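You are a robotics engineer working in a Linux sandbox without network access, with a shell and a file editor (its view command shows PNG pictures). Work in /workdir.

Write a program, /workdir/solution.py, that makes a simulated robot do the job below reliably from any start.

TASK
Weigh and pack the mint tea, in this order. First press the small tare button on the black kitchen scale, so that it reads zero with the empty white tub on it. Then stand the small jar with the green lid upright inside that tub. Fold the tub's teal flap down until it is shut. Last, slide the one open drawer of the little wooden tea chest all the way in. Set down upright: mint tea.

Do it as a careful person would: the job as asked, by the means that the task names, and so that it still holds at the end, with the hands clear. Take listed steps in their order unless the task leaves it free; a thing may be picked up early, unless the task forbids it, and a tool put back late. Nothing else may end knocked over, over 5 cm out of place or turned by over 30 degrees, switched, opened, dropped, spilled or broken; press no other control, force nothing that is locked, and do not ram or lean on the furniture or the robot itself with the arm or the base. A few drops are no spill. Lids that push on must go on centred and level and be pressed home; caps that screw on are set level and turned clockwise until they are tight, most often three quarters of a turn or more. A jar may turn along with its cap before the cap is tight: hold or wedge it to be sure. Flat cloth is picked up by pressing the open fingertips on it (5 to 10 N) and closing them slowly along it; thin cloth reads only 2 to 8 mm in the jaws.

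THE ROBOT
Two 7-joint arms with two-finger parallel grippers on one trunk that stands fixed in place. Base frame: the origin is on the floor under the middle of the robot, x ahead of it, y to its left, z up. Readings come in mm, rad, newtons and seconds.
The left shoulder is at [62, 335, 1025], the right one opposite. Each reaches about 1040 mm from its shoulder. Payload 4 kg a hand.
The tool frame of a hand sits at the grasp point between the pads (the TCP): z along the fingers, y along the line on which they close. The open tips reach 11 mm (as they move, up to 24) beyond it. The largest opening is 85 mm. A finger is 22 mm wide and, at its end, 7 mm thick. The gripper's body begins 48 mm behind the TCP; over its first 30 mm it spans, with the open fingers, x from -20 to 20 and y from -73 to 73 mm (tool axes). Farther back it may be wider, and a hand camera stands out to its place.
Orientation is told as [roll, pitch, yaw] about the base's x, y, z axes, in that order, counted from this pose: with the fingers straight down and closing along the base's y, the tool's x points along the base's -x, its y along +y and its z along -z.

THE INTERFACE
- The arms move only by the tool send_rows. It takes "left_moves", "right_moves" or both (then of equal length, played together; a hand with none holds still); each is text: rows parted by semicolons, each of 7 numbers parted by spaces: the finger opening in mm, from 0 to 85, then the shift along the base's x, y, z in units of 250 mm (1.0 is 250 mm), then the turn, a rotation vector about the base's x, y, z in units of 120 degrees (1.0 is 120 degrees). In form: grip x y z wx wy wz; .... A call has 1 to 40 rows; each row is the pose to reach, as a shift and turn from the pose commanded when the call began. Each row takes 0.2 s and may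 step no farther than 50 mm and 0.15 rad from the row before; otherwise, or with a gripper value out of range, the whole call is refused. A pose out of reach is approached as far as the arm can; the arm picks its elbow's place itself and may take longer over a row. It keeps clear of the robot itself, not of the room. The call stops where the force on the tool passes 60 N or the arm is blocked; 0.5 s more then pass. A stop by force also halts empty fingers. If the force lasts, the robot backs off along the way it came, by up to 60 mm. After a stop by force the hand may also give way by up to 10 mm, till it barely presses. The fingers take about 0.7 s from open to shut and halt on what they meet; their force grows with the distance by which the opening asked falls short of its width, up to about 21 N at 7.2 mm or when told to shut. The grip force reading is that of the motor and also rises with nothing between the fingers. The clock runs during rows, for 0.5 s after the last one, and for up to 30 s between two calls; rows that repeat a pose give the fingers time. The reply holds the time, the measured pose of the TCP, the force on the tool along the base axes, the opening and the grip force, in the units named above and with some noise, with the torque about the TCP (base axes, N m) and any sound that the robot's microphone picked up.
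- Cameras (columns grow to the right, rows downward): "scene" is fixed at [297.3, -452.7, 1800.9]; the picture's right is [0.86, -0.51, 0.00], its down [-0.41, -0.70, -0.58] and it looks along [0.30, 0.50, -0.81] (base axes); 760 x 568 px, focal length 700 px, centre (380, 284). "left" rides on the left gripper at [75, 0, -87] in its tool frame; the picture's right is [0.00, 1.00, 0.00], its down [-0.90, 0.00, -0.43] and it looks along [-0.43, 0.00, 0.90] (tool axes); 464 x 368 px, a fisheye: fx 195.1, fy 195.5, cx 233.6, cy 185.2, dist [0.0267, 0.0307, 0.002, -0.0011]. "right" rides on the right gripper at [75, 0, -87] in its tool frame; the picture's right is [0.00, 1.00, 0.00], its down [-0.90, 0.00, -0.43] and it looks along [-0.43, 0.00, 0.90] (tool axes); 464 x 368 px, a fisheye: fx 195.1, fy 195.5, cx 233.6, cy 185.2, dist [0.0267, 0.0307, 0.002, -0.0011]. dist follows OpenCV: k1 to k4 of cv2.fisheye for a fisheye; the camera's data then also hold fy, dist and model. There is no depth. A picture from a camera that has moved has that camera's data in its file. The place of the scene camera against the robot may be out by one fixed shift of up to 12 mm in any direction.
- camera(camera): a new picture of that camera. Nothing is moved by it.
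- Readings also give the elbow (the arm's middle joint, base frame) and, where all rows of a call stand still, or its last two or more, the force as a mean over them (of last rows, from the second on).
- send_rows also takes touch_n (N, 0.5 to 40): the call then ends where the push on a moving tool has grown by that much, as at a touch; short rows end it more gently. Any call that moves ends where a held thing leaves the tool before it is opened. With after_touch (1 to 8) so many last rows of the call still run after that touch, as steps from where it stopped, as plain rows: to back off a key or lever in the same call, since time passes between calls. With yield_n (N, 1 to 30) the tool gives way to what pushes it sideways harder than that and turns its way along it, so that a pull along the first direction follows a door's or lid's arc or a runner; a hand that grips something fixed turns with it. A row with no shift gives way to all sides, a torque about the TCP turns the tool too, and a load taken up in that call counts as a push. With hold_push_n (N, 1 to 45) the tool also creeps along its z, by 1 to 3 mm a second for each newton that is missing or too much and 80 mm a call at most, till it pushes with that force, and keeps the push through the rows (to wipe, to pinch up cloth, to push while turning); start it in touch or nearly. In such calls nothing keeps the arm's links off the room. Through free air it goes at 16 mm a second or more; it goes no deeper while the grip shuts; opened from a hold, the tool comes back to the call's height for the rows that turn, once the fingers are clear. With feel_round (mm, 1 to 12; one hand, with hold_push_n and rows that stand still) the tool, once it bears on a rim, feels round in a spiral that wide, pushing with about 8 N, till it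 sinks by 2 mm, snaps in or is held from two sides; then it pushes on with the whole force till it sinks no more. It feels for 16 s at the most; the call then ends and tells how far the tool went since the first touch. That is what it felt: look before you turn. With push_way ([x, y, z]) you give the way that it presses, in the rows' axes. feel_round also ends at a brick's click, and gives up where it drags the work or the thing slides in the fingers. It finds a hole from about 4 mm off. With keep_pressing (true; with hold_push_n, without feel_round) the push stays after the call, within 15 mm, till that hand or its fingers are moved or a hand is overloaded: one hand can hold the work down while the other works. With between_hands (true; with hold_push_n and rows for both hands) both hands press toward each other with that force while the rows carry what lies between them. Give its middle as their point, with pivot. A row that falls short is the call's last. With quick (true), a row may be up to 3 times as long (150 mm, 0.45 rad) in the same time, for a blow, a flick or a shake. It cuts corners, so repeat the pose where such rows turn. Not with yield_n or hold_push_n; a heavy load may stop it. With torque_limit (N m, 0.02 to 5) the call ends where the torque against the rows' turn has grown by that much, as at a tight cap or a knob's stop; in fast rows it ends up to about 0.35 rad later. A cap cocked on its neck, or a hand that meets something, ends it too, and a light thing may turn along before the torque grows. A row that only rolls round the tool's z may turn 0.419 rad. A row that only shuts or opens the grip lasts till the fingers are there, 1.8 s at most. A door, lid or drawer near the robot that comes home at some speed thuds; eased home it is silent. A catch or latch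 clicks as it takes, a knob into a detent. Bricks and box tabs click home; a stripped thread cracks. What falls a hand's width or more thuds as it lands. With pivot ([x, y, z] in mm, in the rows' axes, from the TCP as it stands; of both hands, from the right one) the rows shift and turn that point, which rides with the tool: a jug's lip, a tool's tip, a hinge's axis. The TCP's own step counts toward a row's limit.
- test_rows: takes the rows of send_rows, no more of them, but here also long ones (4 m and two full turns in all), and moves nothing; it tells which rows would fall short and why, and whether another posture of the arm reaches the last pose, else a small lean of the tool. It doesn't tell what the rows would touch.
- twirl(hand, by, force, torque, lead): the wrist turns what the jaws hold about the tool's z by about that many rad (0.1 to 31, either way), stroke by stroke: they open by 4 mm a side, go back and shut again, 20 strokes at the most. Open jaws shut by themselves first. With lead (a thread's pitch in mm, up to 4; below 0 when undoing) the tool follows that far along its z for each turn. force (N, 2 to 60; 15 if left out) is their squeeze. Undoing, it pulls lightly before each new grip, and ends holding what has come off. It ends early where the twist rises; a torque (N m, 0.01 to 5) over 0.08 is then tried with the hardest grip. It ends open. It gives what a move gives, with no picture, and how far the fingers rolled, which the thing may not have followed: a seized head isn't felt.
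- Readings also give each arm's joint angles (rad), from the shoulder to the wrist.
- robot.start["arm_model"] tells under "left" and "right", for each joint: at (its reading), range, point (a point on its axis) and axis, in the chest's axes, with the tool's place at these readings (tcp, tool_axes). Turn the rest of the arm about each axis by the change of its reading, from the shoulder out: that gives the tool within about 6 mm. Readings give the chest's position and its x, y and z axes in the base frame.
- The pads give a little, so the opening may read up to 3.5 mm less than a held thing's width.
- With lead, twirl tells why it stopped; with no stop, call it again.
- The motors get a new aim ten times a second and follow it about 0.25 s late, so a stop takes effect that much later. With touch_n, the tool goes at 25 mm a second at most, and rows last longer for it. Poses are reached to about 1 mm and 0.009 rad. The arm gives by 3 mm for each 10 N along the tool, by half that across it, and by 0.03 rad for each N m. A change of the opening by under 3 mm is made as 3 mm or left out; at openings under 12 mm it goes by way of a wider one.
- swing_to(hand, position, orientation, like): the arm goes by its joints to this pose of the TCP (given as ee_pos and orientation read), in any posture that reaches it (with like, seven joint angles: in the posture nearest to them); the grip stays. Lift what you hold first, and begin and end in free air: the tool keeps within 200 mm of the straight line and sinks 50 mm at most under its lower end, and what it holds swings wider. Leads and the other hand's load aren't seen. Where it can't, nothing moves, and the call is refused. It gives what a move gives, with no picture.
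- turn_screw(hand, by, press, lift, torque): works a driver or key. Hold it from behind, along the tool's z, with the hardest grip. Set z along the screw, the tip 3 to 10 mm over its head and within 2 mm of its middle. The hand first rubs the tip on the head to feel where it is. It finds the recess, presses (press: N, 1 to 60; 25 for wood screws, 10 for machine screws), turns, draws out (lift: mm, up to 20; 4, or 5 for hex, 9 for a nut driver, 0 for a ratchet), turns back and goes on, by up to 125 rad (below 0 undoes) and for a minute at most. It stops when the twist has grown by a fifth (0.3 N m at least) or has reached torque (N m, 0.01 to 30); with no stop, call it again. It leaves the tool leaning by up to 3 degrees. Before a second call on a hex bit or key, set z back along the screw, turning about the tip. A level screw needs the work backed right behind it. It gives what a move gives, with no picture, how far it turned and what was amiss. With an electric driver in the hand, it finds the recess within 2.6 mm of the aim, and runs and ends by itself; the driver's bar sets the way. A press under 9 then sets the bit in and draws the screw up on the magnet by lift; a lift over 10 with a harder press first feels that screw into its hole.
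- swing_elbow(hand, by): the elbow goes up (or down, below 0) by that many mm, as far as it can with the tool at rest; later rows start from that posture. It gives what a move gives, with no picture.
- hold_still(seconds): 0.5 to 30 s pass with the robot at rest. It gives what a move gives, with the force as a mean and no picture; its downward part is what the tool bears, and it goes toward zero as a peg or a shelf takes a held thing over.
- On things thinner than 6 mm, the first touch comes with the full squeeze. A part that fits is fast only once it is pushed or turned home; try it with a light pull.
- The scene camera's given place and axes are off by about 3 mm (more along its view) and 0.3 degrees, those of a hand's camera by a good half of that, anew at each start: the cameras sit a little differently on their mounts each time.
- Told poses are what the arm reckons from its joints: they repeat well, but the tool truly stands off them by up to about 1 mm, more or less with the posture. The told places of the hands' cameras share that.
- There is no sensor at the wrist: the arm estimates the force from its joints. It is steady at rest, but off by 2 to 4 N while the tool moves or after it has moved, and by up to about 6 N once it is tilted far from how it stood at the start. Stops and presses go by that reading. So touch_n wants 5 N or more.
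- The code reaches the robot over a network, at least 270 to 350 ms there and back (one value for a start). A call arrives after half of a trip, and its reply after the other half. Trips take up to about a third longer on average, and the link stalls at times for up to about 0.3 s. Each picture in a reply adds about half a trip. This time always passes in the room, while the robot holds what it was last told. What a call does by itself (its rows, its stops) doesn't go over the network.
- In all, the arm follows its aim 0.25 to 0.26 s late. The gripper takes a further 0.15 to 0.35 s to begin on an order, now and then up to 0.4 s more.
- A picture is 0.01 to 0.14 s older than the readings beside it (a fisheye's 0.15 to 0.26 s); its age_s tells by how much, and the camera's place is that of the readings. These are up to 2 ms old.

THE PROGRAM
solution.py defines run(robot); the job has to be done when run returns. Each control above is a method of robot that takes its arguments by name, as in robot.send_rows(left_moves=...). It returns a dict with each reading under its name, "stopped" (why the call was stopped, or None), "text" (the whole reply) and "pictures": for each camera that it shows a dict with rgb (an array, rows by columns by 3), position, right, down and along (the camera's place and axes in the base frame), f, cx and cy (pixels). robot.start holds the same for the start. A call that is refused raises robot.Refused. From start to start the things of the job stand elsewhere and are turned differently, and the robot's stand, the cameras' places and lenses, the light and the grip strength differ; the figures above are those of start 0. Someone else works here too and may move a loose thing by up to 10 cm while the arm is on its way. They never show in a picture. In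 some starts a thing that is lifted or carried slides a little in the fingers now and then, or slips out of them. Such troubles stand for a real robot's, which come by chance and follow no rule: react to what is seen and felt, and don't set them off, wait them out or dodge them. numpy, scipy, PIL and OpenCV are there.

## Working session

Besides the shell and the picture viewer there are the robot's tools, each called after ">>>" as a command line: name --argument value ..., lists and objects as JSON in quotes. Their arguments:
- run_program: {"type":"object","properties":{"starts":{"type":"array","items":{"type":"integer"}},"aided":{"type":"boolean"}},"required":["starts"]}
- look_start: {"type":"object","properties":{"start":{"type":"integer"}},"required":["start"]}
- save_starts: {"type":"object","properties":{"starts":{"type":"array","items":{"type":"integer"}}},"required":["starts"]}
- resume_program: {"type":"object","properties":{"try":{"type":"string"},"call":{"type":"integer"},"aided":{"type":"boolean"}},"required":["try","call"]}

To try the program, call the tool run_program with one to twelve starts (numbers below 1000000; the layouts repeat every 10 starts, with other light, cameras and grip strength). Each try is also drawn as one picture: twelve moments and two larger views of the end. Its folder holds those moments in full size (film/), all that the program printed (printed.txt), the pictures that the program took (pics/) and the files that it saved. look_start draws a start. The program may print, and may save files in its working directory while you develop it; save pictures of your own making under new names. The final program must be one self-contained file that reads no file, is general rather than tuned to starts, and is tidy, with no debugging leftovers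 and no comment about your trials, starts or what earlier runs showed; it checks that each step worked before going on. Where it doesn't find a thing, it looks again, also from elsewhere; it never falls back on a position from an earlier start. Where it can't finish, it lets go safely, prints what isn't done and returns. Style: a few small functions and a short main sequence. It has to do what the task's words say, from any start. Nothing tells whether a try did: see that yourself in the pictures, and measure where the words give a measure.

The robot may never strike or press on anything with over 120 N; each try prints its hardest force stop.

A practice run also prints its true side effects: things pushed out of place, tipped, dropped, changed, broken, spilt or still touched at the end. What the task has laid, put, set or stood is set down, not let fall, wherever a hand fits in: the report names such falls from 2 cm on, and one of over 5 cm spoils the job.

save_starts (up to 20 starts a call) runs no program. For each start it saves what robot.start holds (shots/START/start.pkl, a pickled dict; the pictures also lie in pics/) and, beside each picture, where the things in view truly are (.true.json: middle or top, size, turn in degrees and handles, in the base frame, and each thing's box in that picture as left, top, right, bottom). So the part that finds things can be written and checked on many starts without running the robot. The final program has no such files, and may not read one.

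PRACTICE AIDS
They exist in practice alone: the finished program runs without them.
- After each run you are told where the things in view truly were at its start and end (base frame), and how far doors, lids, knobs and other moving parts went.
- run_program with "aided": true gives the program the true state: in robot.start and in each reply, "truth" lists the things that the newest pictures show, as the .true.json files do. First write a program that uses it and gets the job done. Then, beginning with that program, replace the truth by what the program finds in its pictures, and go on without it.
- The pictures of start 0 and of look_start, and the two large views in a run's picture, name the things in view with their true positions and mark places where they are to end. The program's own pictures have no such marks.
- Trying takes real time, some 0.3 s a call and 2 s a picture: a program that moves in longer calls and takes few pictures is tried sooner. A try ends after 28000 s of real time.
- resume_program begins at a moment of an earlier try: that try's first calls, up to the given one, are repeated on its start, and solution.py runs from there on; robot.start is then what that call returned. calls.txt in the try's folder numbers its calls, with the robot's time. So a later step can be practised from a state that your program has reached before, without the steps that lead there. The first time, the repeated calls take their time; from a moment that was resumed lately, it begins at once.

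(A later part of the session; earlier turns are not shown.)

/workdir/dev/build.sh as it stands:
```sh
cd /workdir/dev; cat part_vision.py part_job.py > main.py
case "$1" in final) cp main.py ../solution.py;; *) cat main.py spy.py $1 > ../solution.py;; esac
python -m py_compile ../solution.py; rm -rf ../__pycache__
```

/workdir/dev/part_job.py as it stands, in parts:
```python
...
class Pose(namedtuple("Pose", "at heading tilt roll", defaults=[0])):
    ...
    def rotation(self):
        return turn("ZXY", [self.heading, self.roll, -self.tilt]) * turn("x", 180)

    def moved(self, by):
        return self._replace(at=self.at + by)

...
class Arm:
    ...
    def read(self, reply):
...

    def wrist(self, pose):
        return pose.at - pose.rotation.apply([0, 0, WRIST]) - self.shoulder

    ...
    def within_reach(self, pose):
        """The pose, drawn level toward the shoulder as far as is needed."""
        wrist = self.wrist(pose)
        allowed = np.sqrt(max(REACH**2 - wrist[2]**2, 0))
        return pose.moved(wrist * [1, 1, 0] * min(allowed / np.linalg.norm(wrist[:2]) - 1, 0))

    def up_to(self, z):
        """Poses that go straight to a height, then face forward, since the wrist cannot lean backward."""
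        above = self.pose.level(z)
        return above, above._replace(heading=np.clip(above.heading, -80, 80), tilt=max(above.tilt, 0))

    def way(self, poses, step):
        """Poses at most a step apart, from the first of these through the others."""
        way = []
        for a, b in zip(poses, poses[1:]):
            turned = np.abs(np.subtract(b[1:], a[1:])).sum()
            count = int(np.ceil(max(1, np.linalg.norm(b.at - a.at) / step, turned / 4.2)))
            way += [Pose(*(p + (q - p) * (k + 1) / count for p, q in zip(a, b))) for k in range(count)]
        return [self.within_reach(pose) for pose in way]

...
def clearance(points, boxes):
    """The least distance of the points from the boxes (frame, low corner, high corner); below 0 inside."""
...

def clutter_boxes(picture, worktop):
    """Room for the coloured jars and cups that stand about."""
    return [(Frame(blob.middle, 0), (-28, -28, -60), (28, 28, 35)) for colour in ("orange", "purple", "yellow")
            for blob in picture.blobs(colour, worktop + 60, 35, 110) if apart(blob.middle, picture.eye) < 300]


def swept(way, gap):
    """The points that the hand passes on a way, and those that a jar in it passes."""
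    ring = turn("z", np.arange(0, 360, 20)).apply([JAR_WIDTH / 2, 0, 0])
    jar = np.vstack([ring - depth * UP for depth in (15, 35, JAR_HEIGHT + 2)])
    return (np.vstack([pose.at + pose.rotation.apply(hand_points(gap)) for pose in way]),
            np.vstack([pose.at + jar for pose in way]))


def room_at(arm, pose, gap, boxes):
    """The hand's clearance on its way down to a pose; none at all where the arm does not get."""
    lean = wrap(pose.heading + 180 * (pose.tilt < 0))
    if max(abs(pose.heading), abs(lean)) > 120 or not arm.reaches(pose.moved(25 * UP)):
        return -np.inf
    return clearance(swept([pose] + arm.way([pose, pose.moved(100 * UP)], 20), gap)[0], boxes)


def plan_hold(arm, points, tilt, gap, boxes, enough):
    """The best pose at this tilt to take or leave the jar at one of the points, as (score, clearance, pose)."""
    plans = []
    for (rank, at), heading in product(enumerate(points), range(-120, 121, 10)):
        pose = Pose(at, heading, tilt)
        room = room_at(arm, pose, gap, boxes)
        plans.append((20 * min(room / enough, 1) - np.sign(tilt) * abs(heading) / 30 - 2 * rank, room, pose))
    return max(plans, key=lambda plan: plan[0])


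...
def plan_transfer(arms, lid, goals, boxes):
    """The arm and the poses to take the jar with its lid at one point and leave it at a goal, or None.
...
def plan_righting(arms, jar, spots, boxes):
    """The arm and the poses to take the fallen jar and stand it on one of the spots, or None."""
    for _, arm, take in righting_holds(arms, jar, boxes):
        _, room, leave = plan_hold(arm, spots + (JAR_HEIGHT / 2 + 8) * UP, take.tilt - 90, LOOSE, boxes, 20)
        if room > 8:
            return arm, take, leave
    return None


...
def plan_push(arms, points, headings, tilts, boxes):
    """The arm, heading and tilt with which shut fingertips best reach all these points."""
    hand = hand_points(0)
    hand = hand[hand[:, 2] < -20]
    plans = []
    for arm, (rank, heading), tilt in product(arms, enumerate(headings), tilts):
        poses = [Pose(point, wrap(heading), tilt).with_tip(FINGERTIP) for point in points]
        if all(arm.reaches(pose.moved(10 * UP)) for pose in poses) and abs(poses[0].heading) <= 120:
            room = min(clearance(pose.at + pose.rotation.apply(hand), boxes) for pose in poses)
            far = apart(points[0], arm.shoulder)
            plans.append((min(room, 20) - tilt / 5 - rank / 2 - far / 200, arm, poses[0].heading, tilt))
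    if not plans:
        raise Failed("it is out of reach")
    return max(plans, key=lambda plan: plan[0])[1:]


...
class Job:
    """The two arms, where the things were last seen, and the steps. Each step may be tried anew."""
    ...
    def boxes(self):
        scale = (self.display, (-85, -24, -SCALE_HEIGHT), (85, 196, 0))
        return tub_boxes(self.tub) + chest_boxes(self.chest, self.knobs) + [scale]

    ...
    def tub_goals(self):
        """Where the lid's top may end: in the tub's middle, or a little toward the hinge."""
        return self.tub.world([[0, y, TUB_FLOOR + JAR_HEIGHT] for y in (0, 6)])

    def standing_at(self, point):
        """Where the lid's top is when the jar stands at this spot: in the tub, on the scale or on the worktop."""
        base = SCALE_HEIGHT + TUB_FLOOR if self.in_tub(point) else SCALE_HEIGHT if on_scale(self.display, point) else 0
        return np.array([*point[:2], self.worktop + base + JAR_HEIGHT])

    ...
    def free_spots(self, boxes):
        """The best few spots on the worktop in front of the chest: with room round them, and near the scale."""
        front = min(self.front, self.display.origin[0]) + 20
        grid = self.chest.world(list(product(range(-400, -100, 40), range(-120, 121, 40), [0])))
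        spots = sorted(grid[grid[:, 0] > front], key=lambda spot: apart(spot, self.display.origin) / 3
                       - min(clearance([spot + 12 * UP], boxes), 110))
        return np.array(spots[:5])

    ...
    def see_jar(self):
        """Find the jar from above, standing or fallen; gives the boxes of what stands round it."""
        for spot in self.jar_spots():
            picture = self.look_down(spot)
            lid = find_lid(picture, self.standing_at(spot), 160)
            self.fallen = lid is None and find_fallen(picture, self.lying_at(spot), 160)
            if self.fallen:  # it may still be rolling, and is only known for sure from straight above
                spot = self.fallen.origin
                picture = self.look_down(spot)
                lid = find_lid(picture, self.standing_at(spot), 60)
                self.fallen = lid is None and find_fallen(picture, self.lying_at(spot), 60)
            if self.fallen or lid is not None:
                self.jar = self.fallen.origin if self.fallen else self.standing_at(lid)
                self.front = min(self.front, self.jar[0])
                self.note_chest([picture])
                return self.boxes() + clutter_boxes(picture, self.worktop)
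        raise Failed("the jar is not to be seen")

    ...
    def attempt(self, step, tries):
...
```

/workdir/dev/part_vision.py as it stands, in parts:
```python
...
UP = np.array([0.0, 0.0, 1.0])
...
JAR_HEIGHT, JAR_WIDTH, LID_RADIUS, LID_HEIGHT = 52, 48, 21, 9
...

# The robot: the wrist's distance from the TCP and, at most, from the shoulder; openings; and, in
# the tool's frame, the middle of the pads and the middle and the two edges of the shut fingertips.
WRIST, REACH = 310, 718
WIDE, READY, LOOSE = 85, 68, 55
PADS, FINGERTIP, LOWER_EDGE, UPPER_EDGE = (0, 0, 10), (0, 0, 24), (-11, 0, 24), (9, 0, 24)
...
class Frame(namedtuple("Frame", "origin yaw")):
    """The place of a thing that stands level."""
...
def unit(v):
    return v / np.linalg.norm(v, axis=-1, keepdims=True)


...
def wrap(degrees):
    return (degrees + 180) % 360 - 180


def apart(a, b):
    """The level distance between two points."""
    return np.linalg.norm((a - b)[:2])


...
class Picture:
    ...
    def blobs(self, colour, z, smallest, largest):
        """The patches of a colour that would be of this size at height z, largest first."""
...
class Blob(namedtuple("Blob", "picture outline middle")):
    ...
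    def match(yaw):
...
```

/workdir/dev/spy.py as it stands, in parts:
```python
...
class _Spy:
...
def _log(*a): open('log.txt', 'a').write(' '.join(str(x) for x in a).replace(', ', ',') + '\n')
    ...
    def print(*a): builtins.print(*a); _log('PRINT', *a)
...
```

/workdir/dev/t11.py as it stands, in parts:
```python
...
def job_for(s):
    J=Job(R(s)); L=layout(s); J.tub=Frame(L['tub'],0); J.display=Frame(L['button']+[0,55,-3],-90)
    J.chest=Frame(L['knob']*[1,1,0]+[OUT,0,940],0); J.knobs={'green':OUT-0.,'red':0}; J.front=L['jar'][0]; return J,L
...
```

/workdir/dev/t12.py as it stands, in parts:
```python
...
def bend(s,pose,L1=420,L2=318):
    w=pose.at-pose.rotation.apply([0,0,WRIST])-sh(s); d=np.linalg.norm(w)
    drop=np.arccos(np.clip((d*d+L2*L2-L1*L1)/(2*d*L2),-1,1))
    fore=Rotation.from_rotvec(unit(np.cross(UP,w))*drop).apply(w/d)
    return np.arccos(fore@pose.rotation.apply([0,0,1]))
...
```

```bash
cd /workdir/dev; cp main.py old/main_037.py; python - <<'E'
v=open('part_vision.py').read()
old=v[v.index("# The robot: the wrist's"):v.index('WIDE, READY')]
v=v.replace(old,'''# The robot: the arm's three lengths; how far its wrist may go from the shoulder, and bend; openings;
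# and, in the tool's frame, the middle of the pads and the middle and two edges of the shut fingertips.
UPPER_ARM, FOREARM, HAND, REACH, BEND = 420, 318, 310, 718, 108
''')
open('part_vision.py','w').write(v)
j=open('part_job.py').read()
def rep(a,b):
    global j
    assert j.count(a)==1,a
    j=j.replace(a,b)
rep(j[j.index('    def wrist('):j.index('    def up_to')],'''    def overreach(self, pose):
        """The level shift by which a pose lies beyond the arm's length or, with the elbow up, the wrist's bend."""
        fingers = pose.rotation.apply([0, 0, 1])
        wrist = pose.at - HAND * fingers - self.shoulder
        outward = unit(wrist * [1, 1, 0])
        out = np.arange(wrist @ outward, 1, -1)
        far = np.hypot(out, wrist[2])
        droop = np.arccos(np.clip((far**2 + FOREARM**2 - UPPER_ARM**2) / (2 * far * FOREARM), -1, 1))
        forearm = np.arctan2(wrist[2], out) - droop
        straight = np.cos(forearm) * (fingers @ outward) + np.sin(forearm) * fingers[2]
        return outward * np.append((far <= REACH) & (straight > np.cos(np.radians(BEND))), True).argmax()

    def reaches(self, pose):
        return abs(pose.heading) <= 120 and not self.overreach(pose).any()

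''')
rep('''        return [self.within_reach(pose) for pose in way]''','''        return [pose.moved(-self.overreach(pose)) for pose in way]''')
rep('''        """Poses at most a step apart, from the first of these through the others."""''','''        """Poses at most a step apart and drawn within reach, from the first of these through the others."""''')
rep('''    lean = wrap(pose.heading + 180 * (pose.tilt < 0))
    if max(abs(pose.heading), abs(lean)) > 120 or not arm.reaches(pose.moved(25 * UP)):
        return -np.inf
    return clearance(swept([pose] + arm.way([pose, pose.moved(100 * UP)], 20), gap)[0], boxes)''','''    if not arm.reaches(pose.moved(25 * UP)):
        return -np.inf
    return clearance(swept([pose] + arm.way([pose, pose.moved(160 * UP)], 20), gap)[0], boxes)''')
rep('def plan_hold(arm, points, tilt, gap, boxes, enough):','def plan_hold(arm, points, tilt, gap, boxes, enough, easiest=0):')
rep('np.sign(tilt) * abs(heading) / 30','abs(heading - easiest) / 30')
rep('''        _, room, leave = plan_hold(arm, spots + (JAR_HEIGHT / 2 + 8) * UP, take.tilt - 90, LOOSE, boxes, 20)
''','''        points = spots + (JAR_HEIGHT / 2 + 8) * UP
        _, room, leave = plan_hold(arm, points, take.tilt - 90, LOOSE, boxes, 20, np.copysign(120, take.heading))
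''')
rep('''for pose in poses) and abs(poses[0].heading) <= 120:''','''for pose in poses):''')
rep('''def clutter_boxes(picture, worktop):
    """Room for the coloured jars and cups that stand about."""
    return [(Frame(blob.middle, 0), (-28, -28, -60), (28, 28, 35)) for colour in ("orange", "purple", "yellow")
            for blob in picture.blobs(colour, worktop + 60, 35, 110) if apart(blob.middle, picture.eye) < 300]''',
'''def clutter_boxes(picture, worktop, jar):
    """Room for the coloured jars and cups that stand round the jar."""
    return [(Frame(blob.middle, 0), (-28, -28, -60), (28, 28, 35)) for colour in ("orange", "purple", "yellow")
            for blob in picture.blobs(colour, worktop + 60, 35, 110) if 35 < apart(blob.middle, jar) < 300]''')
rep('clutter_boxes(picture, self.worktop)','clutter_boxes(picture, self.worktop, self.jar)')
open('part_job.py','w').write(j)
E
bash build.sh; cp old/main_037.py main_old.py; cat > t13.py <<'E'
import t11, main as N, main_old as O, numpy as np, time
from common import *
for s in range(10):
    J,L=t11.job_for(s); B=J.boxes(); out=[]
    for M in (O,N):
        arms=[M.Arm(J.robot,x) for x in ('left','right')]; t=time.time()
        p=M.plan_transfer(arms,J.standing_at(L['jar']),J.tub_goals(),B)
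        out.append(p and (p[0].side,p[1].heading,p[1].tilt,int(p[1].at[2]),p[2].heading,int(p[2].at[1]-L['tub'][1]),round(time.time()-t,1)))
    if not p:
        for spot in map(J.standing_at,J.free_spots(B)):
            q=N.plan_transfer(arms,J.standing_at(L['jar']),spot[None],B); r=N.plan_transfer(arms,spot,J.tub_goals(),B)
            out.append((spot[:2].round().tolist(),q and (q[0].side,q[1][1:3],q[2].heading),r and (r[0].side,r[1][1:3],r[2].heading)))
    print(s,*out)
E
python t13.py; python t11.py | grep -v '^   '| cut -c1-70
```

```text
0 ('right', 10, 25, 994, 80, 0, 2.6) ('right', 10, 25, 994, 80, 0, 4.7)
1 ('right', 10, 40, 994, 90, 0, 1.3) ('right', 10, 40, 994, 90, 0, 2.3)
2 ('right', 30, 45, 994, 80, 6, 1.6) ('right', 30, 45, 994, 80, 6, 2.7)
3 ('right', 0, 30, 994, 80, 0, 1.5) ('right', 0, 30, 994, 80, 0, 2.7)
4 ('right', 40, 30, 994, 80, 0, 1.4) ('right', 40, 30, 994, 80, 0, 2.4)
5 ('right', 0, 25, 994, 80, 0, 2.3) ('right', 0, 25, 994, 80, 0, 3.8)
6 ('right', 0, 30, 994, 60, 0, 1.6) ('right', 0, 30, 994, 60, 0, 2.9)
7 ('right', 10, 30, 994, 80, 0, 2.0) ('right', 10, 30, 994, 80, 0, 3.5)
8 ('right', 0, 25, 994, 80, 0, 2.9) ('right', 0, 25, 994, 80, 0, 4.8)
9 ('right', 0, 25, 994, 70, 0, 2.0) ('right', 0, 25, 994, 70, 0, 3.5)
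0 T -s Ti R R T R R T Ts T R T R R - 1.3 [[532.0, 10.0], [572.0, 10.0]
1 T R T T -s -s T T -s T -s R T - R -i 0.8 [[652.0, 130.0], [692.0, 13
2 R T R R R R T -s T R -i Ts R R R R 0.2 [[662.0, 230.0], [622.0, 230.
3 T -s - T -s -s -s T T T T -s -s -s - T 0.8 [[572.0, 60.0], [612.0, 6
4 -s T -s T -s -s R R - T R T T -s R T 0.8 [[652.0, 20.0], [692.0, 20.
5 Ts Ts Ts T Ts R Rs Rs -i T Ti -s -s T Rs Rs 0.2 [[572.0, 60.0], [612
6 T T T T -i T T T R R R T T Rs R T 0.9 [[652.0, 10.0], [612.0, 10.0],
7 R T R -i -s T T -i Ti T T T Ti T R T 0.8 [[532.0, 60.0], [572.0, 60.
8 T R R R R T T Ts R R T R T T T T 1.0 [[572.0, 60.0], [612.0, 60.0], 
9 T -i T R T T T R T R T T -s R T T 1.0 [[662.0, 90.0], [622.0, 90.0],
```

```bash
cd /workdir/dev; cat > x_topple.py <<'E'

_slips = [0]
def _hook(spy, name, kw, chain):
    if name != 'send_rows' or 'carry' not in chain or _slips[0] >= 1: return None
    key = [k for k in kw if k.endswith('_moves')][0]; rows = kw[key].split(';')
    if len(rows) < 8: return None
    _slips[0] += 1
    rng = np.random.default_rng(abs(hash(tuple(spy.start['left_ee_pos']))) % 100000 + int(spy.start['pictures']['scene']['rgb'].sum() % 1000))
    share = rng.uniform(0.15, 0.7)
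    n = max(4, int(len(rows) * share))
    r = spy._r.send_rows(**{key: ';'.join(rows[:n])})
    a = rng.uniform(0, 2 * np.pi); w = np.array([np.cos(a), np.sin(a)]) * 38 / 120
    spy._r.send_rows(**{key: ';'.join(f'0 0 0 {0.04 * k / 6:.4f} {w[0] * k / 6:.4f} {w[1] * k / 6:.4f} 0' for k in range(1, 7))})
    _log('PRINT', 'INJECT', round(share, 2), r[key[:-6] + '_ee_pos'])
    spy._r.send_rows(**{key: '62 0 0 0 0 0 0'})
    r = spy._r.send_rows(**{key: ';'.join(f'0 0 0 0 {-w[0] * k / 6:.4f} {-w[1] * k / 6:.4f} 0' for k in range(1, 7))})
    r['stopped'] = 'the held thing left the tool'
    return r
def _run(robot):
    job = Job(robot)
    print([job.attempt(*s) for s in ((job.survey, 2), (job.tare, 4), (job.pack_jar, 4))])
E
bash build.sh x_topple.py; cat > sm.sh <<'E'
# sm.sh RUN : compact story of the jar
for d in /workdir/runs/$1*; do echo "== $(basename $d)"; python - $d <<'P'
import sys,re
last=None
for l in open(sys.argv[1]+'/log.txt'):
    if l.startswith('PRINT'): print('  ',l.strip()[6:]); continue
    m=re.search(r'jar:(\[[^]]*\]\d+)',l)
    if m and ('see_jar' in l) and m[1]!=last: print('   jar',m[1]); last=m[1]
    m=re.match(r'(\d+) \S+ set_grip<(take_jar|let_go)\S*<(\w+)<pack_jar (\w \S+ h\S+ t\S+) .* g (\S+)',l)
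    if m: print('    ',*m.groups())
    if re.search('reach|blocked|thud|60 N',l): print('   !',l.strip()[:230])
P
done
E
```

```text
(no output)
```

>>> run_program --starts '[40,41,42,43,44,45,46,47,48,49]' --aided true

```text
start 40: the program ran to its end; ended at 136 s after 56 calls; force stops 0; side effects: none; picture: runs/038_start40/film.png
truly, at the start (base frame, mm): kitchen scale tare button middle [489.0, -235.0, 959.0], slid to -0.0 (shut 0.0, open 2.0); mint tea jar middle [662.0, 151.0, 966.0], turned -62.0 degrees; dummy keeper tub top [593.0, -180.0, 961.0], turned 0.0 degrees; dummy keeper lid middle [593.0, -122.0, 1071.0], turned to 105.0 degrees (shut 0.0, open 105.0); mint tea drawer middle [846.0, 50.0, 972.0], slid to 115.0 (shut 0.0, open 115.0); dummy keeper tub middle [593.0, -180.0, 988.0], turned 0.0 degrees; kitchen scale middle [575.0, -180.0, 949.0], turned -90.0 degrees
truly, at the end (base frame, mm): kitchen scale tare button middle [489.0, -235.0, 959.0], slid to -0.0 (shut 0.0, open 2.0); mint tea jar middle [591.0, -180.0, 988.0], turned 33.0 degrees; dummy keeper tub top [593.0, -180.0, 961.0], turned 0.0 degrees; dummy keeper lid middle [593.0, -122.0, 1071.0], turned to 105.0 degrees (shut 0.0, open 105.0); mint tea drawer middle [846.0, 50.0, 972.0], slid to 115.0 (shut 0.0, open 115.0); dummy keeper tub middle [593.0, -180.0, 988.0], turned 0.0 degrees; kitchen scale middle [575.0, -180.0, 949.0], turned -90.0 degrees; used tea mug middle [795.0, -317.0, 986.0], turned -90.0 degrees; used beaker middle [795.0, -450.0, 985.0], turned -90.0 degrees; mango baby food middle [716.0, 316.0, 995.0], turned -18.0 degrees
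truly, parts that move: kitchen scale tare button slides from 0 (shut) to 2 (open) mm: -0 at the start, -0 to 0.8 on the way, -0 at the end; dummy keeper lid turns from 0 (shut) to 105 (open) degrees: 105 at the start, 105 to 105 on the way, 105 at the end; mint tea drawer slides from 0 (shut) to 115 (open) mm: 115 at the start, 115 to 115 on the way, 115 at the end; baby jar carousel turns from 0 (shut) to 360 (open) degrees: -0 at the start, -0 to -0 on the way, -0 at the end; fennel tea drawer slides from 0 (shut) to 115 (open) mm: 0 at the start, 0 to 0 on the way, 0 at the end; rooibos tea drawer slides from 0 (shut) to 115 (open) mm: 0 at the start, 0 to 0 on the way, 0 at the end; berry tea drawer slides from 0 (shut) to 115 (open) mm: 0 at the start, 0 to 0 on the way, 0 at the end; vegetable top drawer slides from 0 (shut) to 420 (open) mm: 0 at the start, 0 to 0 on the way, 0 at the end
pack_jar: the jar is not in the fingers
[True, True, True]

start 41: the program ran to its end; ended at 155 s after 66 calls; force stops 0; side effects: none; picture: runs/038_start41/film.png
truly, at the start (base frame, mm): kitchen scale tare button middle [594.0, -127.0, 959.0], slid to -0.0 (shut 0.0, open 2.0); mint tea jar middle [766.0, 144.0, 966.0], turned 147.0 degrees; dummy keeper tub top [698.0, -72.0, 961.0], turned 0.0 degrees; dummy keeper lid middle [698.0, -14.0, 1071.0], turned to 105.0 degrees (shut 0.0, open 105.0); mint tea drawer middle [846.0, 50.0, 972.0], slid to 115.0 (shut 0.0, open 115.0)
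truly, at the end (base frame, mm): kitchen scale tare button middle [594.0, -127.0, 959.0], slid to -0.0 (shut 0.0, open 2.0); mint tea jar middle [698.0, -72.0, 988.0], turned -147.0 degrees; dummy keeper tub top [698.0, -72.0, 961.0], turned 0.0 degrees; dummy keeper lid middle [698.0, -14.0, 1071.0], turned to 104.9 degrees (shut 0.0, open 105.0); mint tea drawer middle [846.0, 50.0, 972.0], slid to 115.0 (shut 0.0, open 115.0); dummy keeper tub middle [698.0, -72.0, 988.0], turned 0.0 degrees; kitchen scale middle [680.0, -72.0, 949.0], turned -90.0 degrees; berry tea jar middle [950.0, -52.0, 1062.0], turned -85.0 degrees; used tea mug middle [900.0, -209.0, 986.0], turned -90.0 degrees; berry tea drawer middle [961.0, -52.0, 1055.0], slid to 0.0 (shut 0.0, open 115.0); fennel tea jar middle [950.0, 50.0, 1062.0], turned -105.0 degrees; fennel tea drawer middle [961.0, 50.0, 1055.0], slid to 0.0 (shut 0.0, open 115.0); camomile tea drawer middle [961.0, -52.0, 972.0], slid to 0.0 (shut 0.0, open 115.0); used beaker middle [900.0, -342.0, 985.0], turned -90.0 degrees; alarm battery flap middle [1044.0, -210.0, 1220.0], turned to 0.0 degrees (shut 0.0, open 150.0); rooibos tea jar middle [950.0, 152.0, 1062.0], turned -98.0 degrees
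truly, parts that move: kitchen scale tare button slides from 0 (shut) to 2 (open) mm: -0 at the start, -0 to 1.5 on the way, -0 at the end; dummy keeper lid turns from 0 (shut) to 105 (open) degrees: 105 at the start, 104.9 to 105 on the way, 104.9 at the end; mint tea drawer slides from 0 (shut) to 115 (open) mm: 115 at the start, 115 to 115 on the way, 115 at the end; baby jar carousel turns from 0 (shut) to 360 (open) degrees: -0 at the start, -0 to -0 on the way, -0 at the end; berry tea drawer slides from 0 (shut) to 115 (open) mm: 0 at the start, 0 to 0 on the way, 0 at the end; fennel tea drawer slides from 0 (shut) to 115 (open) mm: 0 at the start, 0 to 0 on the way, 0 at the end; camomile tea drawer slides from 0 (shut) to 115 (open) mm: 0 at the start, 0 to 0 on the way, 0 at the end; alarm battery flap turns from 0 (shut) to 150 (open) degrees: 0 at the start, 0 to 0 on the way, 0 at the end
pack_jar: the jar is not where it was
pack_jar: the jar is not in the fingers
[True, True, True]

start 42: the program ran to its end; ended at 130 s after 56 calls; force stops 0; side effects: none; picture: runs/038_start42/film.png
truly, at the start (base frame, mm): kitchen scale tare button middle [644.0, -9.0, 959.0], slid to -0.0 (shut 0.0, open 2.0); mint tea jar middle [571.0, 374.0, 966.0], turned 58.0 degrees; dummy keeper lid middle [748.0, 104.0, 1071.0], turned to 105.0 degrees (shut 0.0, open 105.0); mint tea drawer middle [896.0, 150.0, 972.0], slid to 115.0 (shut 0.0, open 115.0)
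truly, at the end (base frame, mm): kitchen scale tare button middle [644.0, -9.0, 959.0], slid to -0.0 (shut 0.0, open 2.0); mint tea jar middle [747.0, 45.0, 988.0], turned 101.0 degrees; dummy keeper lid middle [748.0, 104.0, 1071.0], turned to 105.0 degrees (shut 0.0, open 105.0); mint tea drawer middle [896.0, 150.0, 972.0], slid to 115.0 (shut 0.0, open 115.0); dummy keeper tub middle [748.0, 46.0, 988.0], turned 0.0 degrees; kitchen scale middle [730.0, 46.0, 949.0], turned -90.0 degrees; berry tea jar middle [1000.0, 48.0, 1062.0], turned -85.0 degrees; used tea mug middle [950.0, -91.0, 986.0], turned -90.0 degrees; berry tea drawer middle [1011.0, 48.0, 1055.0], slid to 0.0 (shut 0.0, open 115.0); fennel tea jar middle [1000.0, 150.0, 1062.0], turned -105.0 degrees; fennel tea drawer middle [1011.0, 150.0, 1055.0], slid to 0.0 (shut 0.0, open 115.0); camomile tea jar middle [1000.0, 48.0, 979.0], turned -88.0 degrees; camomile tea drawer middle [1011.0, 48.0, 972.0], slid to 0.0 (shut 0.0, open 115.0); used beaker middle [950.0, -224.0, 985.0], turned -90.0 degrees; rooibos tea jar middle [1000.0, 252.0, 1062.0], turned -98.0 degrees; alarm battery flap middle [1094.0, -110.0, 1220.0], turned to 0.0 degrees (shut 0.0, open 150.0)
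truly, parts that move: kitchen scale tare button slides from 0 (shut) to 2 (open) mm: -0 at the start, -0 to 0.9 on the way, -0 at the end; dummy keeper lid turns from 0 (shut) to 105 (open) degrees: 105 at the start, 105 to 105 on the way, 105 at the end; mint tea drawer slides from 0 (shut) to 115 (open) mm: 115 at the start, 115 to 115 on the way, 115 at the end; baby jar carousel turns from 0 (shut) to 360 (open) degrees: -0 at the start, -0 to -0 on the way, -0 at the end; berry tea drawer slides from 0 (shut) to 115 (open) mm: 0 at the start, 0 to 0 on the way, 0 at the end; fennel tea drawer slides from 0 (shut) to 115 (open) mm: 0 at the start, 0 to 0 on the way, 0 at the end; camomile tea drawer slides from 0 (shut) to 115 (open) mm: 0 at the start, 0 to 0 on the way, 0 at the end; alarm battery flap turns from 0 (shut) to 150 (open) degrees: 0 at the start, 0 to 0 on the way, 0 at the end
pack_jar: the jar is not in the fingers
[True, True, True]

start 43: the program crashed; ended at 14 s after 5 calls; force stops 0; side effects: none; picture: runs/038_start43/film.png
truly, at the start (base frame, mm): kitchen scale tare button middle [538.0, -185.0, 959.0], slid to -0.0 (shut 0.0, open 2.0); mint tea jar middle [767.0, 3.0, 966.0], turned 67.0 degrees; dummy keeper tub top [642.0, -130.0, 961.0], turned 0.0 degrees; dummy keeper lid middle [642.0, -72.0, 1071.0], turned to 105.0 degrees (shut 0.0, open 105.0); mint tea drawer middle [846.0, 100.0, 972.0], slid to 115.0 (shut 0.0, open 115.0); dummy keeper tub middle [642.0, -130.0, 988.0], turned 0.0 degrees; kitchen scale middle [624.0, -130.0, 949.0], turned -90.0 degrees
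truly, at the end (base frame, mm): kitchen scale tare button middle [538.0, -185.0, 959.0], slid to -0.0 (shut 0.0, open 2.0); mint tea jar middle [767.0, 3.0, 966.0], turned 67.0 degrees; dummy keeper tub top [642.0, -130.0, 961.0], turned 0.0 degrees; dummy keeper lid middle [642.0, -72.0, 1071.0], turned to 105.0 degrees (shut 0.0, open 105.0); mint tea drawer middle [846.0, 100.0, 972.0], slid to 115.0 (shut 0.0, open 115.0); mango baby food middle [716.0, 366.0, 995.0], turned -18.0 degrees; baby jar carousel middle [740.0, 440.0, 969.0], turned to -0.0 degrees (shut 0.0, open 360.0); dummy keeper tub middle [642.0, -130.0, 988.0], turned 0.0 degrees; parsnip baby food middle [803.0, 394.0, 995.0], turned 54.0 degrees; kitchen scale middle [624.0, -130.0, 949.0], turned -90.0 degrees; plum baby food middle [803.0, 486.0, 995.0], turned 126.0 degrees
truly, parts that move: kitchen scale tare button slides from 0 (shut) to 2 (open) mm: -0 at the start, -0 to -0 on the way, -0 at the end; dummy keeper lid turns from 0 (shut) to 105 (open) degrees: 105 at the start, 105 to 105 on the way, 105 at the end; mint tea drawer slides from 0 (shut) to 115 (open) mm: 115 at the start, 115 to 115 on the way, 115 at the end; baby jar carousel turns from 0 (shut) to 360 (open) degrees: -0 at the start, -0 to -0 on the way, -0 at the end
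survey: row 1 steps farther than a row can; nothing moved
survey: row 1 steps farther than a row can; nothing moved
Traceback (most recent call last):
  File "solution.py", line 994, in run
    _run(_Spy(robot))
    ~~~~^^^^^^^^^^^^^
  File "solution.py", line 1015, in _run
    print([job.attempt(*s) for s in ((job.survey, 2), (job.tare, 4), (job.pack_jar, 4))])
           ~~~~~~~~~~~^^^^
  File "solution.py", line 950, in attempt
    step()
    ~~~~^^
  File "solution.py", line 887, in tare
    next(picture for picture in self.tub_views() if self.display)
    ~~~~^^^^^^^^^^^^^^^^^^^^^^^^^^^^^^^^^^^^^^^^^^^^^^^^^^^^^^^^^
  File "solution.py", line 887, in <genexpr>
    next(picture for picture in self.tub_views() if self.display)
                                ~~~~~~~~~~~~~~^^
  File "solution.py", line 666, in tub_views
    picture = self.look_down(self.tub.origin + offset)
                             ^^^^^^^^^^^^^^^
AttributeError: 'NoneType' object has no attribute 'origin'

start 44: the program ran to its end; ended at 135 s after 56 calls; force stops 0; side effects: none; picture: runs/038_start44/film.png
truly, at the start (base frame, mm): kitchen scale tare button middle [594.0, -225.0, 959.0], slid to -0.0 (shut 0.0, open 2.0); mint tea jar middle [767.0, 48.0, 966.0], turned 138.0 degrees; dummy keeper lid middle [698.0, -112.0, 1071.0], turned to 105.0 degrees (shut 0.0, open 105.0); mint tea drawer middle [846.0, 100.0, 972.0], slid to 115.0 (shut 0.0, open 115.0)
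truly, at the end (base frame, mm): kitchen scale tare button middle [594.0, -225.0, 959.0], slid to -0.0 (shut 0.0, open 2.0); mint tea jar middle [698.0, -171.0, 988.0], turned -143.0 degrees; dummy keeper tub top [698.0, -170.0, 961.0], turned 0.0 degrees; dummy keeper lid middle [698.0, -112.0, 1071.0], turned to 105.0 degrees (shut 0.0, open 105.0); mint tea drawer middle [846.0, 100.0, 972.0], slid to 115.0 (shut 0.0, open 115.0); dummy keeper tub middle [698.0, -170.0, 988.0], turned 0.0 degrees; kitchen scale middle [680.0, -170.0, 949.0], turned -90.0 degrees; used tea mug middle [900.0, -307.0, 986.0], turned -90.0 degrees; berry tea jar middle [950.0, -2.0, 1062.0], turned -85.0 degrees; alarm battery flap middle [1044.0, -160.0, 1220.0], turned to 0.0 degrees (shut 0.0, open 150.0); berry tea drawer middle [961.0, -2.0, 1055.0], slid to 0.0 (shut 0.0, open 115.0); used beaker middle [900.0, -440.0, 985.0], turned -90.0 degrees; mango baby food middle [716.0, 366.0, 995.0], turned -18.0 degrees; baby jar carousel middle [740.0, 440.0, 969.0], turned to -0.0 degrees (shut 0.0, open 360.0); camomile tea jar middle [950.0, -2.0, 979.0], turned -88.0 degrees
truly, parts that move: kitchen scale tare button slides from 0 (shut) to 2 (open) mm: -0 at the start, -0 to 1.1 on the way, -0 at the end; dummy keeper lid turns from 0 (shut) to 105 (open) degrees: 105 at the start, 105 to 105 on the way, 105 at the end; mint tea drawer slides from 0 (shut) to 115 (open) mm: 115 at the start, 115 to 115 on the way, 115 at the end; baby jar carousel turns from 0 (shut) to 360 (open) degrees: -0 at the start, -0 to -0 on the way, -0 at the end; alarm battery flap turns from 0 (shut) to 150 (open) degrees: 0 at the start, 0 to 0 on the way, 0 at the end; berry tea drawer slides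 from 0 (shut) to 115 (open) mm: 0 at the start, 0 to 0 on the way, 0 at the end; camomile tea drawer slides from 0 (shut) to 115 (open) mm: 0 at the start, 0 to 0 on the way, 0 at the end; fennel tea drawer slides from 0 (shut) to 115 (open) mm: 0 at the start, 0 to 0 on the way, 0 at the end
pack_jar: the jar is not in the fingers
[True, True, True]

start 45: the program ran to its end; ended at 135 s after 56 calls; force stops 0; side effects: none; picture: runs/038_start45/film.png
truly, at the start (base frame, mm): kitchen scale tare button middle [627.0, -185.0, 959.0], slid to -0.0 (shut 0.0, open 2.0); mint tea jar middle [544.0, -51.0, 966.0], turned -158.0 degrees; dummy keeper lid middle [731.0, -72.0, 1071.0], turned to 105.0 degrees (shut 0.0, open 105.0); mint tea drawer middle [846.0, 100.0, 972.0], slid to 115.0 (shut 0.0, open 115.0)
truly, at the end (base frame, mm): kitchen scale tare button middle [627.0, -185.0, 959.0], slid to -0.0 (shut 0.0, open 2.0); mint tea jar middle [731.0, -130.0, 988.0], turned -86.0 degrees; dummy keeper tub top [731.0, -130.0, 961.0], turned 0.0 degrees; dummy keeper lid middle [731.0, -72.0, 1071.0], turned to 105.0 degrees (shut 0.0, open 105.0); mint tea drawer middle [846.0, 100.0, 972.0], slid to 115.0 (shut 0.0, open 115.0); dummy keeper tub middle [731.0, -130.0, 988.0], turned 0.0 degrees; kitchen scale middle [713.0, -130.0, 949.0], turned -90.0 degrees; used tea mug middle [933.0, -267.0, 986.0], turned -90.0 degrees; berry tea jar middle [950.0, -2.0, 1062.0], turned -85.0 degrees; berry tea drawer middle [961.0, -2.0, 1055.0], slid to 0.0 (shut 0.0, open 115.0); alarm battery flap middle [1044.0, -160.0, 1220.0], turned to 0.0 degrees (shut 0.0, open 150.0); camomile tea jar middle [950.0, -2.0, 979.0],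 turned -88.0 degrees; camomile tea drawer middle [961.0, -2.0, 972.0], slid to 0.0 (shut 0.0, open 115.0); fennel tea jar middle [950.0, 100.0, 1062.0], turned -105.0 degrees; used beaker middle [933.0, -400.0, 985.0], turned -90.0 degrees; mango baby food middle [716.0, 366.0, 995.0], turned -18.0 degrees
truly, parts that move: kitchen scale tare button slides from 0 (shut) to 2 (open) mm: -0 at the start, -0 to 1.2 on the way, -0 at the end; dummy keeper lid turns from 0 (shut) to 105 (open) degrees: 105 at the start, 105 to 105 on the way, 105 at the end; mint tea drawer slides from 0 (shut) to 115 (open) mm: 115 at the start, 115 to 115 on the way, 115 at the end; baby jar carousel turns from 0 (shut) to 360 (open) degrees: -0 at the start, -0 to -0 on the way, -0 at the end; berry tea drawer slides from 0 (shut) to 115 (open) mm: 0 at the start, 0 to 0 on the way, 0 at the end; alarm battery flap turns from 0 (shut) to 150 (open) degrees: 0 at the start, 0 to 0 on the way, 0 at the end; camomile tea drawer slides from 0 (shut) to 115 (open) mm: 0 at the start, 0 to 0 on the way, 0 at the end; fennel tea drawer slides from 0 (shut) to 115 (open) mm: 0 at the start, 0 to 0 on the way, 0 at the end
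pack_jar: the jar is not in the fingers
[True, True, True]

start 46: the program ran to its end; ended at 181 s after 85 calls; force stops 0; side effects: tea jar broken; tea jar was dropped, not set down; picture: runs/038_start46/film.png
truly, at the start (base frame, mm): kitchen scale tare button middle [697.0, -235.0, 959.0], slid to -0.0 (shut 0.0, open 2.0); mint tea jar middle [566.0, 130.0, 966.0], turned 97.0 degrees; dummy keeper tub top [801.0, -180.0, 961.0], turned 0.0 degrees; dummy keeper lid middle [801.0, -122.0, 1071.0], turned to 105.0 degrees (shut 0.0, open 105.0); mint tea drawer middle [846.0, 50.0, 972.0], slid to 115.0 (shut 0.0, open 115.0)
truly, at the end (base frame, mm): kitchen scale tare button middle [697.0, -235.0, 959.0], slid to -0.0 (shut 0.0, open 2.0); mint tea jar middle [464287.0, 8150.0, -60023.0], turned 97.0 degrees; dummy keeper tub top [801.0, -180.0, 961.0], turned 0.0 degrees; dummy keeper lid middle [801.0, -122.0, 1071.0], turned to 105.0 degrees (shut 0.0, open 105.0); mint tea drawer middle [846.0, 50.0, 972.0], slid to 115.0 (shut 0.0, open 115.0); baby jar carousel middle [740.0, 390.0, 969.0], turned to -0.0 degrees (shut 0.0, open 360.0); mango baby food middle [716.0, 316.0, 995.0], turned -18.0 degrees; plum baby food middle [803.0, 436.0, 995.0], turned 126.0 degrees
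truly, parts that move: kitchen scale tare button slides from 0 (shut) to 2 (open) mm: -0 at the start, -0 to 1.2 on the way, -0 at the end; dummy keeper lid turns from 0 (shut) to 105 (open) degrees: 105 at the start, 105 to 105 on the way, 105 at the end; mint tea drawer slides from 0 (shut) to 115 (open) mm: 115 at the start, 115 to 115 on the way, 115 at the end; baby jar carousel turns from 0 (shut) to 360 (open) degrees: -0 at the start, -0 to -0 on the way, -0 at the end; alarm battery flap turns from 0 (shut) to 150 (open) degrees: 0 at the start, 0 to 0 on the way, 0 at the end; berry tea drawer slides from 0 (shut) to 115 (open) mm: 0 at the start, 0 to 0 on the way, 0 at the end; alarm test button slides from 0 (shut) to 3 (open) mm: -0 at the start, -0 to -0 on the way, -0 at the end; camomile tea drawer slides from 0 (shut) to 115 (open) mm: 0 at the start, 0 to 0 on the way, 0 at the end
pack_jar: the jar is not where it was
pack_jar: the jar is not in the fingers
pack_jar: the jar is not to be seen
pack_jar: the jar is not to be seen
[True, True, False]

start 47: the program ran to its end; ended at 163 s after 67 calls; force stops 0; side effects: none; picture: runs/038_start47/film.png
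truly, at the start (base frame, mm): kitchen scale tare button middle [511.0, -185.0, 959.0], slid to -0.0 (shut 0.0, open 2.0); mint tea jar middle [714.0, 127.0, 966.0], turned -178.0 degrees; dummy keeper tub top [615.0, -130.0, 961.0], turned 0.0 degrees; dummy keeper lid middle [615.0, -72.0, 1071.0], turned to 105.0 degrees (shut 0.0, open 105.0); mint tea drawer middle [846.0, 100.0, 972.0], slid to 115.0 (shut 0.0, open 115.0); dummy keeper tub middle [615.0, -130.0, 988.0], turned 0.0 degrees; kitchen scale middle [597.0, -130.0, 949.0], turned -90.0 degrees
truly, at the end (base frame, mm): kitchen scale tare button middle [511.0, -185.0, 959.0], slid to -0.0 (shut 0.0, open 2.0); mint tea jar middle [614.0, -132.0, 988.0], turned -99.0 degrees; dummy keeper tub top [615.0, -130.0, 961.0], turned 0.0 degrees; dummy keeper lid middle [615.0, -72.0, 1071.0], turned to 105.0 degrees (shut 0.0, open 105.0); mint tea drawer middle [846.0, 100.0, 972.0], slid to 115.0 (shut 0.0, open 115.0); dummy keeper tub middle [615.0, -130.0, 988.0], turned 0.0 degrees; kitchen scale middle [597.0, -130.0, 949.0], turned -90.0 degrees; used tea mug middle [817.0, -267.0, 986.0], turned -90.0 degrees; used beaker middle [817.0, -400.0, 985.0], turned -90.0 degrees; mango baby food middle [716.0, 366.0, 995.0], turned -18.0 degrees; baby jar carousel middle [740.0, 440.0, 969.0], turned to -0.0 degrees (shut 0.0, open 360.0)
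truly, parts that move: kitchen scale tare button slides from 0 (shut) to 2 (open) mm: -0 at the start, -0 to 0.9 on the way, -0 at the end; dummy keeper lid turns from 0 (shut) to 105 (open) degrees: 105 at the start, 105 to 105 on the way, 105 at the end; mint tea drawer slides from 0 (shut) to 115 (open) mm: 115 at the start, 115 to 115 on the way, 115 at the end; baby jar carousel turns from 0 (shut) to 360 (open) degrees: -0 at the start, -0 to -0 on the way, -0 at the end; fennel tea drawer slides from 0 (shut) to 115 (open) mm: 0 at the start, 0 to 0 on the way, 0 at the end; berry tea drawer slides from 0 (shut) to 115 (open) mm: 0 at the start, 0 to 0 on the way, 0 at the end; rooibos tea drawer slides from 0 (shut) to 115 (open) mm: 0 at the start, 0 to 0 on the way, 0 at the end; camomile tea drawer slides from 0 (shut) to 115 (open) mm: 0 at the start, 0 to 0 on the way, 0 at the end
pack_jar: the jar is not in the fingers
pack_jar: the jar is not where it was
[True, True, True]

start 48: the program ran to its end; ended at 204 s after 95 calls; force stops 0; side effects: tea jar broken; tea jar was dropped, not set down; picture: runs/038_start48/film.png
truly, at the start (base frame, mm): kitchen scale tare button middle [512.0, -185.0, 959.0], slid to -0.0 (shut 0.0, open 2.0); mint tea jar middle [521.0, 224.0, 966.0], turned -102.0 degrees; dummy keeper tub top [616.0, -130.0, 961.0], turned 0.0 degrees; dummy keeper lid middle [616.0, -72.0, 1071.0], turned to 105.0 degrees (shut 0.0, open 105.0); mint tea drawer middle [846.0, 100.0, 972.0], slid to 115.0 (shut 0.0, open 115.0); dummy keeper tub middle [616.0, -130.0, 988.0], turned 0.0 degrees; kitchen scale middle [598.0, -130.0, 949.0], turned -90.0 degrees
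truly, at the end (base frame, mm): kitchen scale tare button middle [512.0, -185.0, 959.0], slid to -0.0 (shut 0.0, open 2.0); mint tea jar middle [464284.0, 8189.0, -60017.0], turned -33.0 degrees; dummy keeper tub top [616.0, -130.0, 961.0], turned 0.0 degrees; dummy keeper lid middle [616.0, -72.0, 1071.0], turned to 105.0 degrees (shut 0.0, open 105.0); mint tea drawer middle [846.0, 100.0, 972.0], slid to 115.0 (shut 0.0, open 115.0); dummy keeper tub middle [616.0, -130.0, 988.0], turned 0.0 degrees; kitchen scale middle [598.0, -130.0, 949.0], turned -90.0 degrees; mango baby food middle [716.0, 366.0, 995.0], turned -18.0 degrees; baby jar carousel middle [740.0, 440.0, 969.0], turned to -0.0 degrees (shut 0.0, open 360.0); plum baby food middle [803.0, 486.0, 995.0], turned 126.0 degrees
truly, parts that move: kitchen scale tare button slides from 0 (shut) to 2 (open) mm: -0 at the start, -0 to 1.2 on the way, -0 at the end; dummy keeper lid turns from 0 (shut) to 105 (open) degrees: 105 at the start, 105 to 105 on the way, 105 at the end; mint tea drawer slides from 0 (shut) to 115 (open) mm: 115 at the start, 115 to 115 on the way, 115 at the end; baby jar carousel turns from 0 (shut) to 360 (open) degrees: -0 at the start, -0 to -0 on the way, -0 at the end; vegetable top drawer slides from 0 (shut) to 420 (open) mm: 0 at the start, 0 to 0 on the way, 0 at the end; rooibos tea drawer slides from 0 (shut) to 115 (open) mm: 0 at the start, 0 to 0 on the way, 0 at the end; breakfast tea drawer slides from 0 (shut) to 115 (open) mm: 0 at the start, 0 to 0 on the way, 0 at the end
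pack_jar: the jar is not in the fingers
pack_jar: the jar is not to be seen
pack_jar: the jar is not to be seen
pack_jar: the jar is not to be seen
[True, True, False]

start 49: the program crashed; ended at 14 s after 5 calls; force stops 0; side effects: none; picture: runs/038_start49/film.png
truly, at the start (base frame, mm): kitchen scale tare button middle [644.0, -162.0, 959.0], slid to -0.0 (shut 0.0, open 2.0); mint tea jar middle [561.0, 119.0, 966.0], turned 89.0 degrees; dummy keeper lid middle [748.0, -49.0, 1071.0], turned to 105.0 degrees (shut 0.0, open 105.0); mint tea drawer middle [896.0, 50.0, 972.0], slid to 115.0 (shut 0.0, open 115.0)
truly, at the end (base frame, mm): kitchen scale tare button middle [644.0, -162.0, 959.0], slid to -0.0 (shut 0.0, open 2.0); mint tea jar middle [561.0, 119.0, 966.0], turned 89.0 degrees; dummy keeper lid middle [748.0, -49.0, 1071.0], turned to 105.0 degrees (shut 0.0, open 105.0); mint tea drawer middle [896.0, 50.0, 972.0], slid to 115.0 (shut 0.0, open 115.0); mango baby food middle [766.0, 316.0, 995.0], turned -18.0 degrees; baby jar carousel middle [790.0, 390.0, 969.0], turned to -0.0 degrees (shut 0.0, open 360.0)
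truly, parts that move: kitchen scale tare button slides from 0 (shut) to 2 (open) mm: -0 at the start, -0 to -0 on the way, -0 at the end; dummy keeper lid turns from 0 (shut) to 105 (open) degrees: 105 at the start, 105 to 105 on the way, 105 at the end; mint tea drawer slides from 0 (shut) to 115 (open) mm: 115 at the start, 115 to 115 on the way, 115 at the end; baby jar carousel turns from 0 (shut) to 360 (open) degrees: -0 at the start, -0 to -0 on the way, -0 at the end
survey: row 1 steps farther than a row can; nothing moved
survey: row 1 steps farther than a row can; nothing moved
Traceback (most recent call last):
  File "solution.py", line 994, in run
    _run(_Spy(robot))
    ~~~~^^^^^^^^^^^^^
  File "solution.py", line 1015, in _run
    print([job.attempt(*s) for s in ((job.survey, 2), (job.tare, 4), (job.pack_jar, 4))])
           ~~~~~~~~~~~^^^^
  File "solution.py", line 950, in attempt
    step()
    ~~~~^^
  File "solution.py", line 887, in tare
    next(picture for picture in self.tub_views() if self.display)
    ~~~~^^^^^^^^^^^^^^^^^^^^^^^^^^^^^^^^^^^^^^^^^^^^^^^^^^^^^^^^^
  File "solution.py", line 887, in <genexpr>
    next(picture for picture in self.tub_views() if self.display)
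                                ~~~~~~~~~~~~~~^^
  File "solution.py", line 666, in tub_views
    picture = self.look_down(self.tub.origin + offset)
                             ^^^^^^^^^^^^^^^
AttributeError: 'NoneType' object has no attribute 'origin'
```

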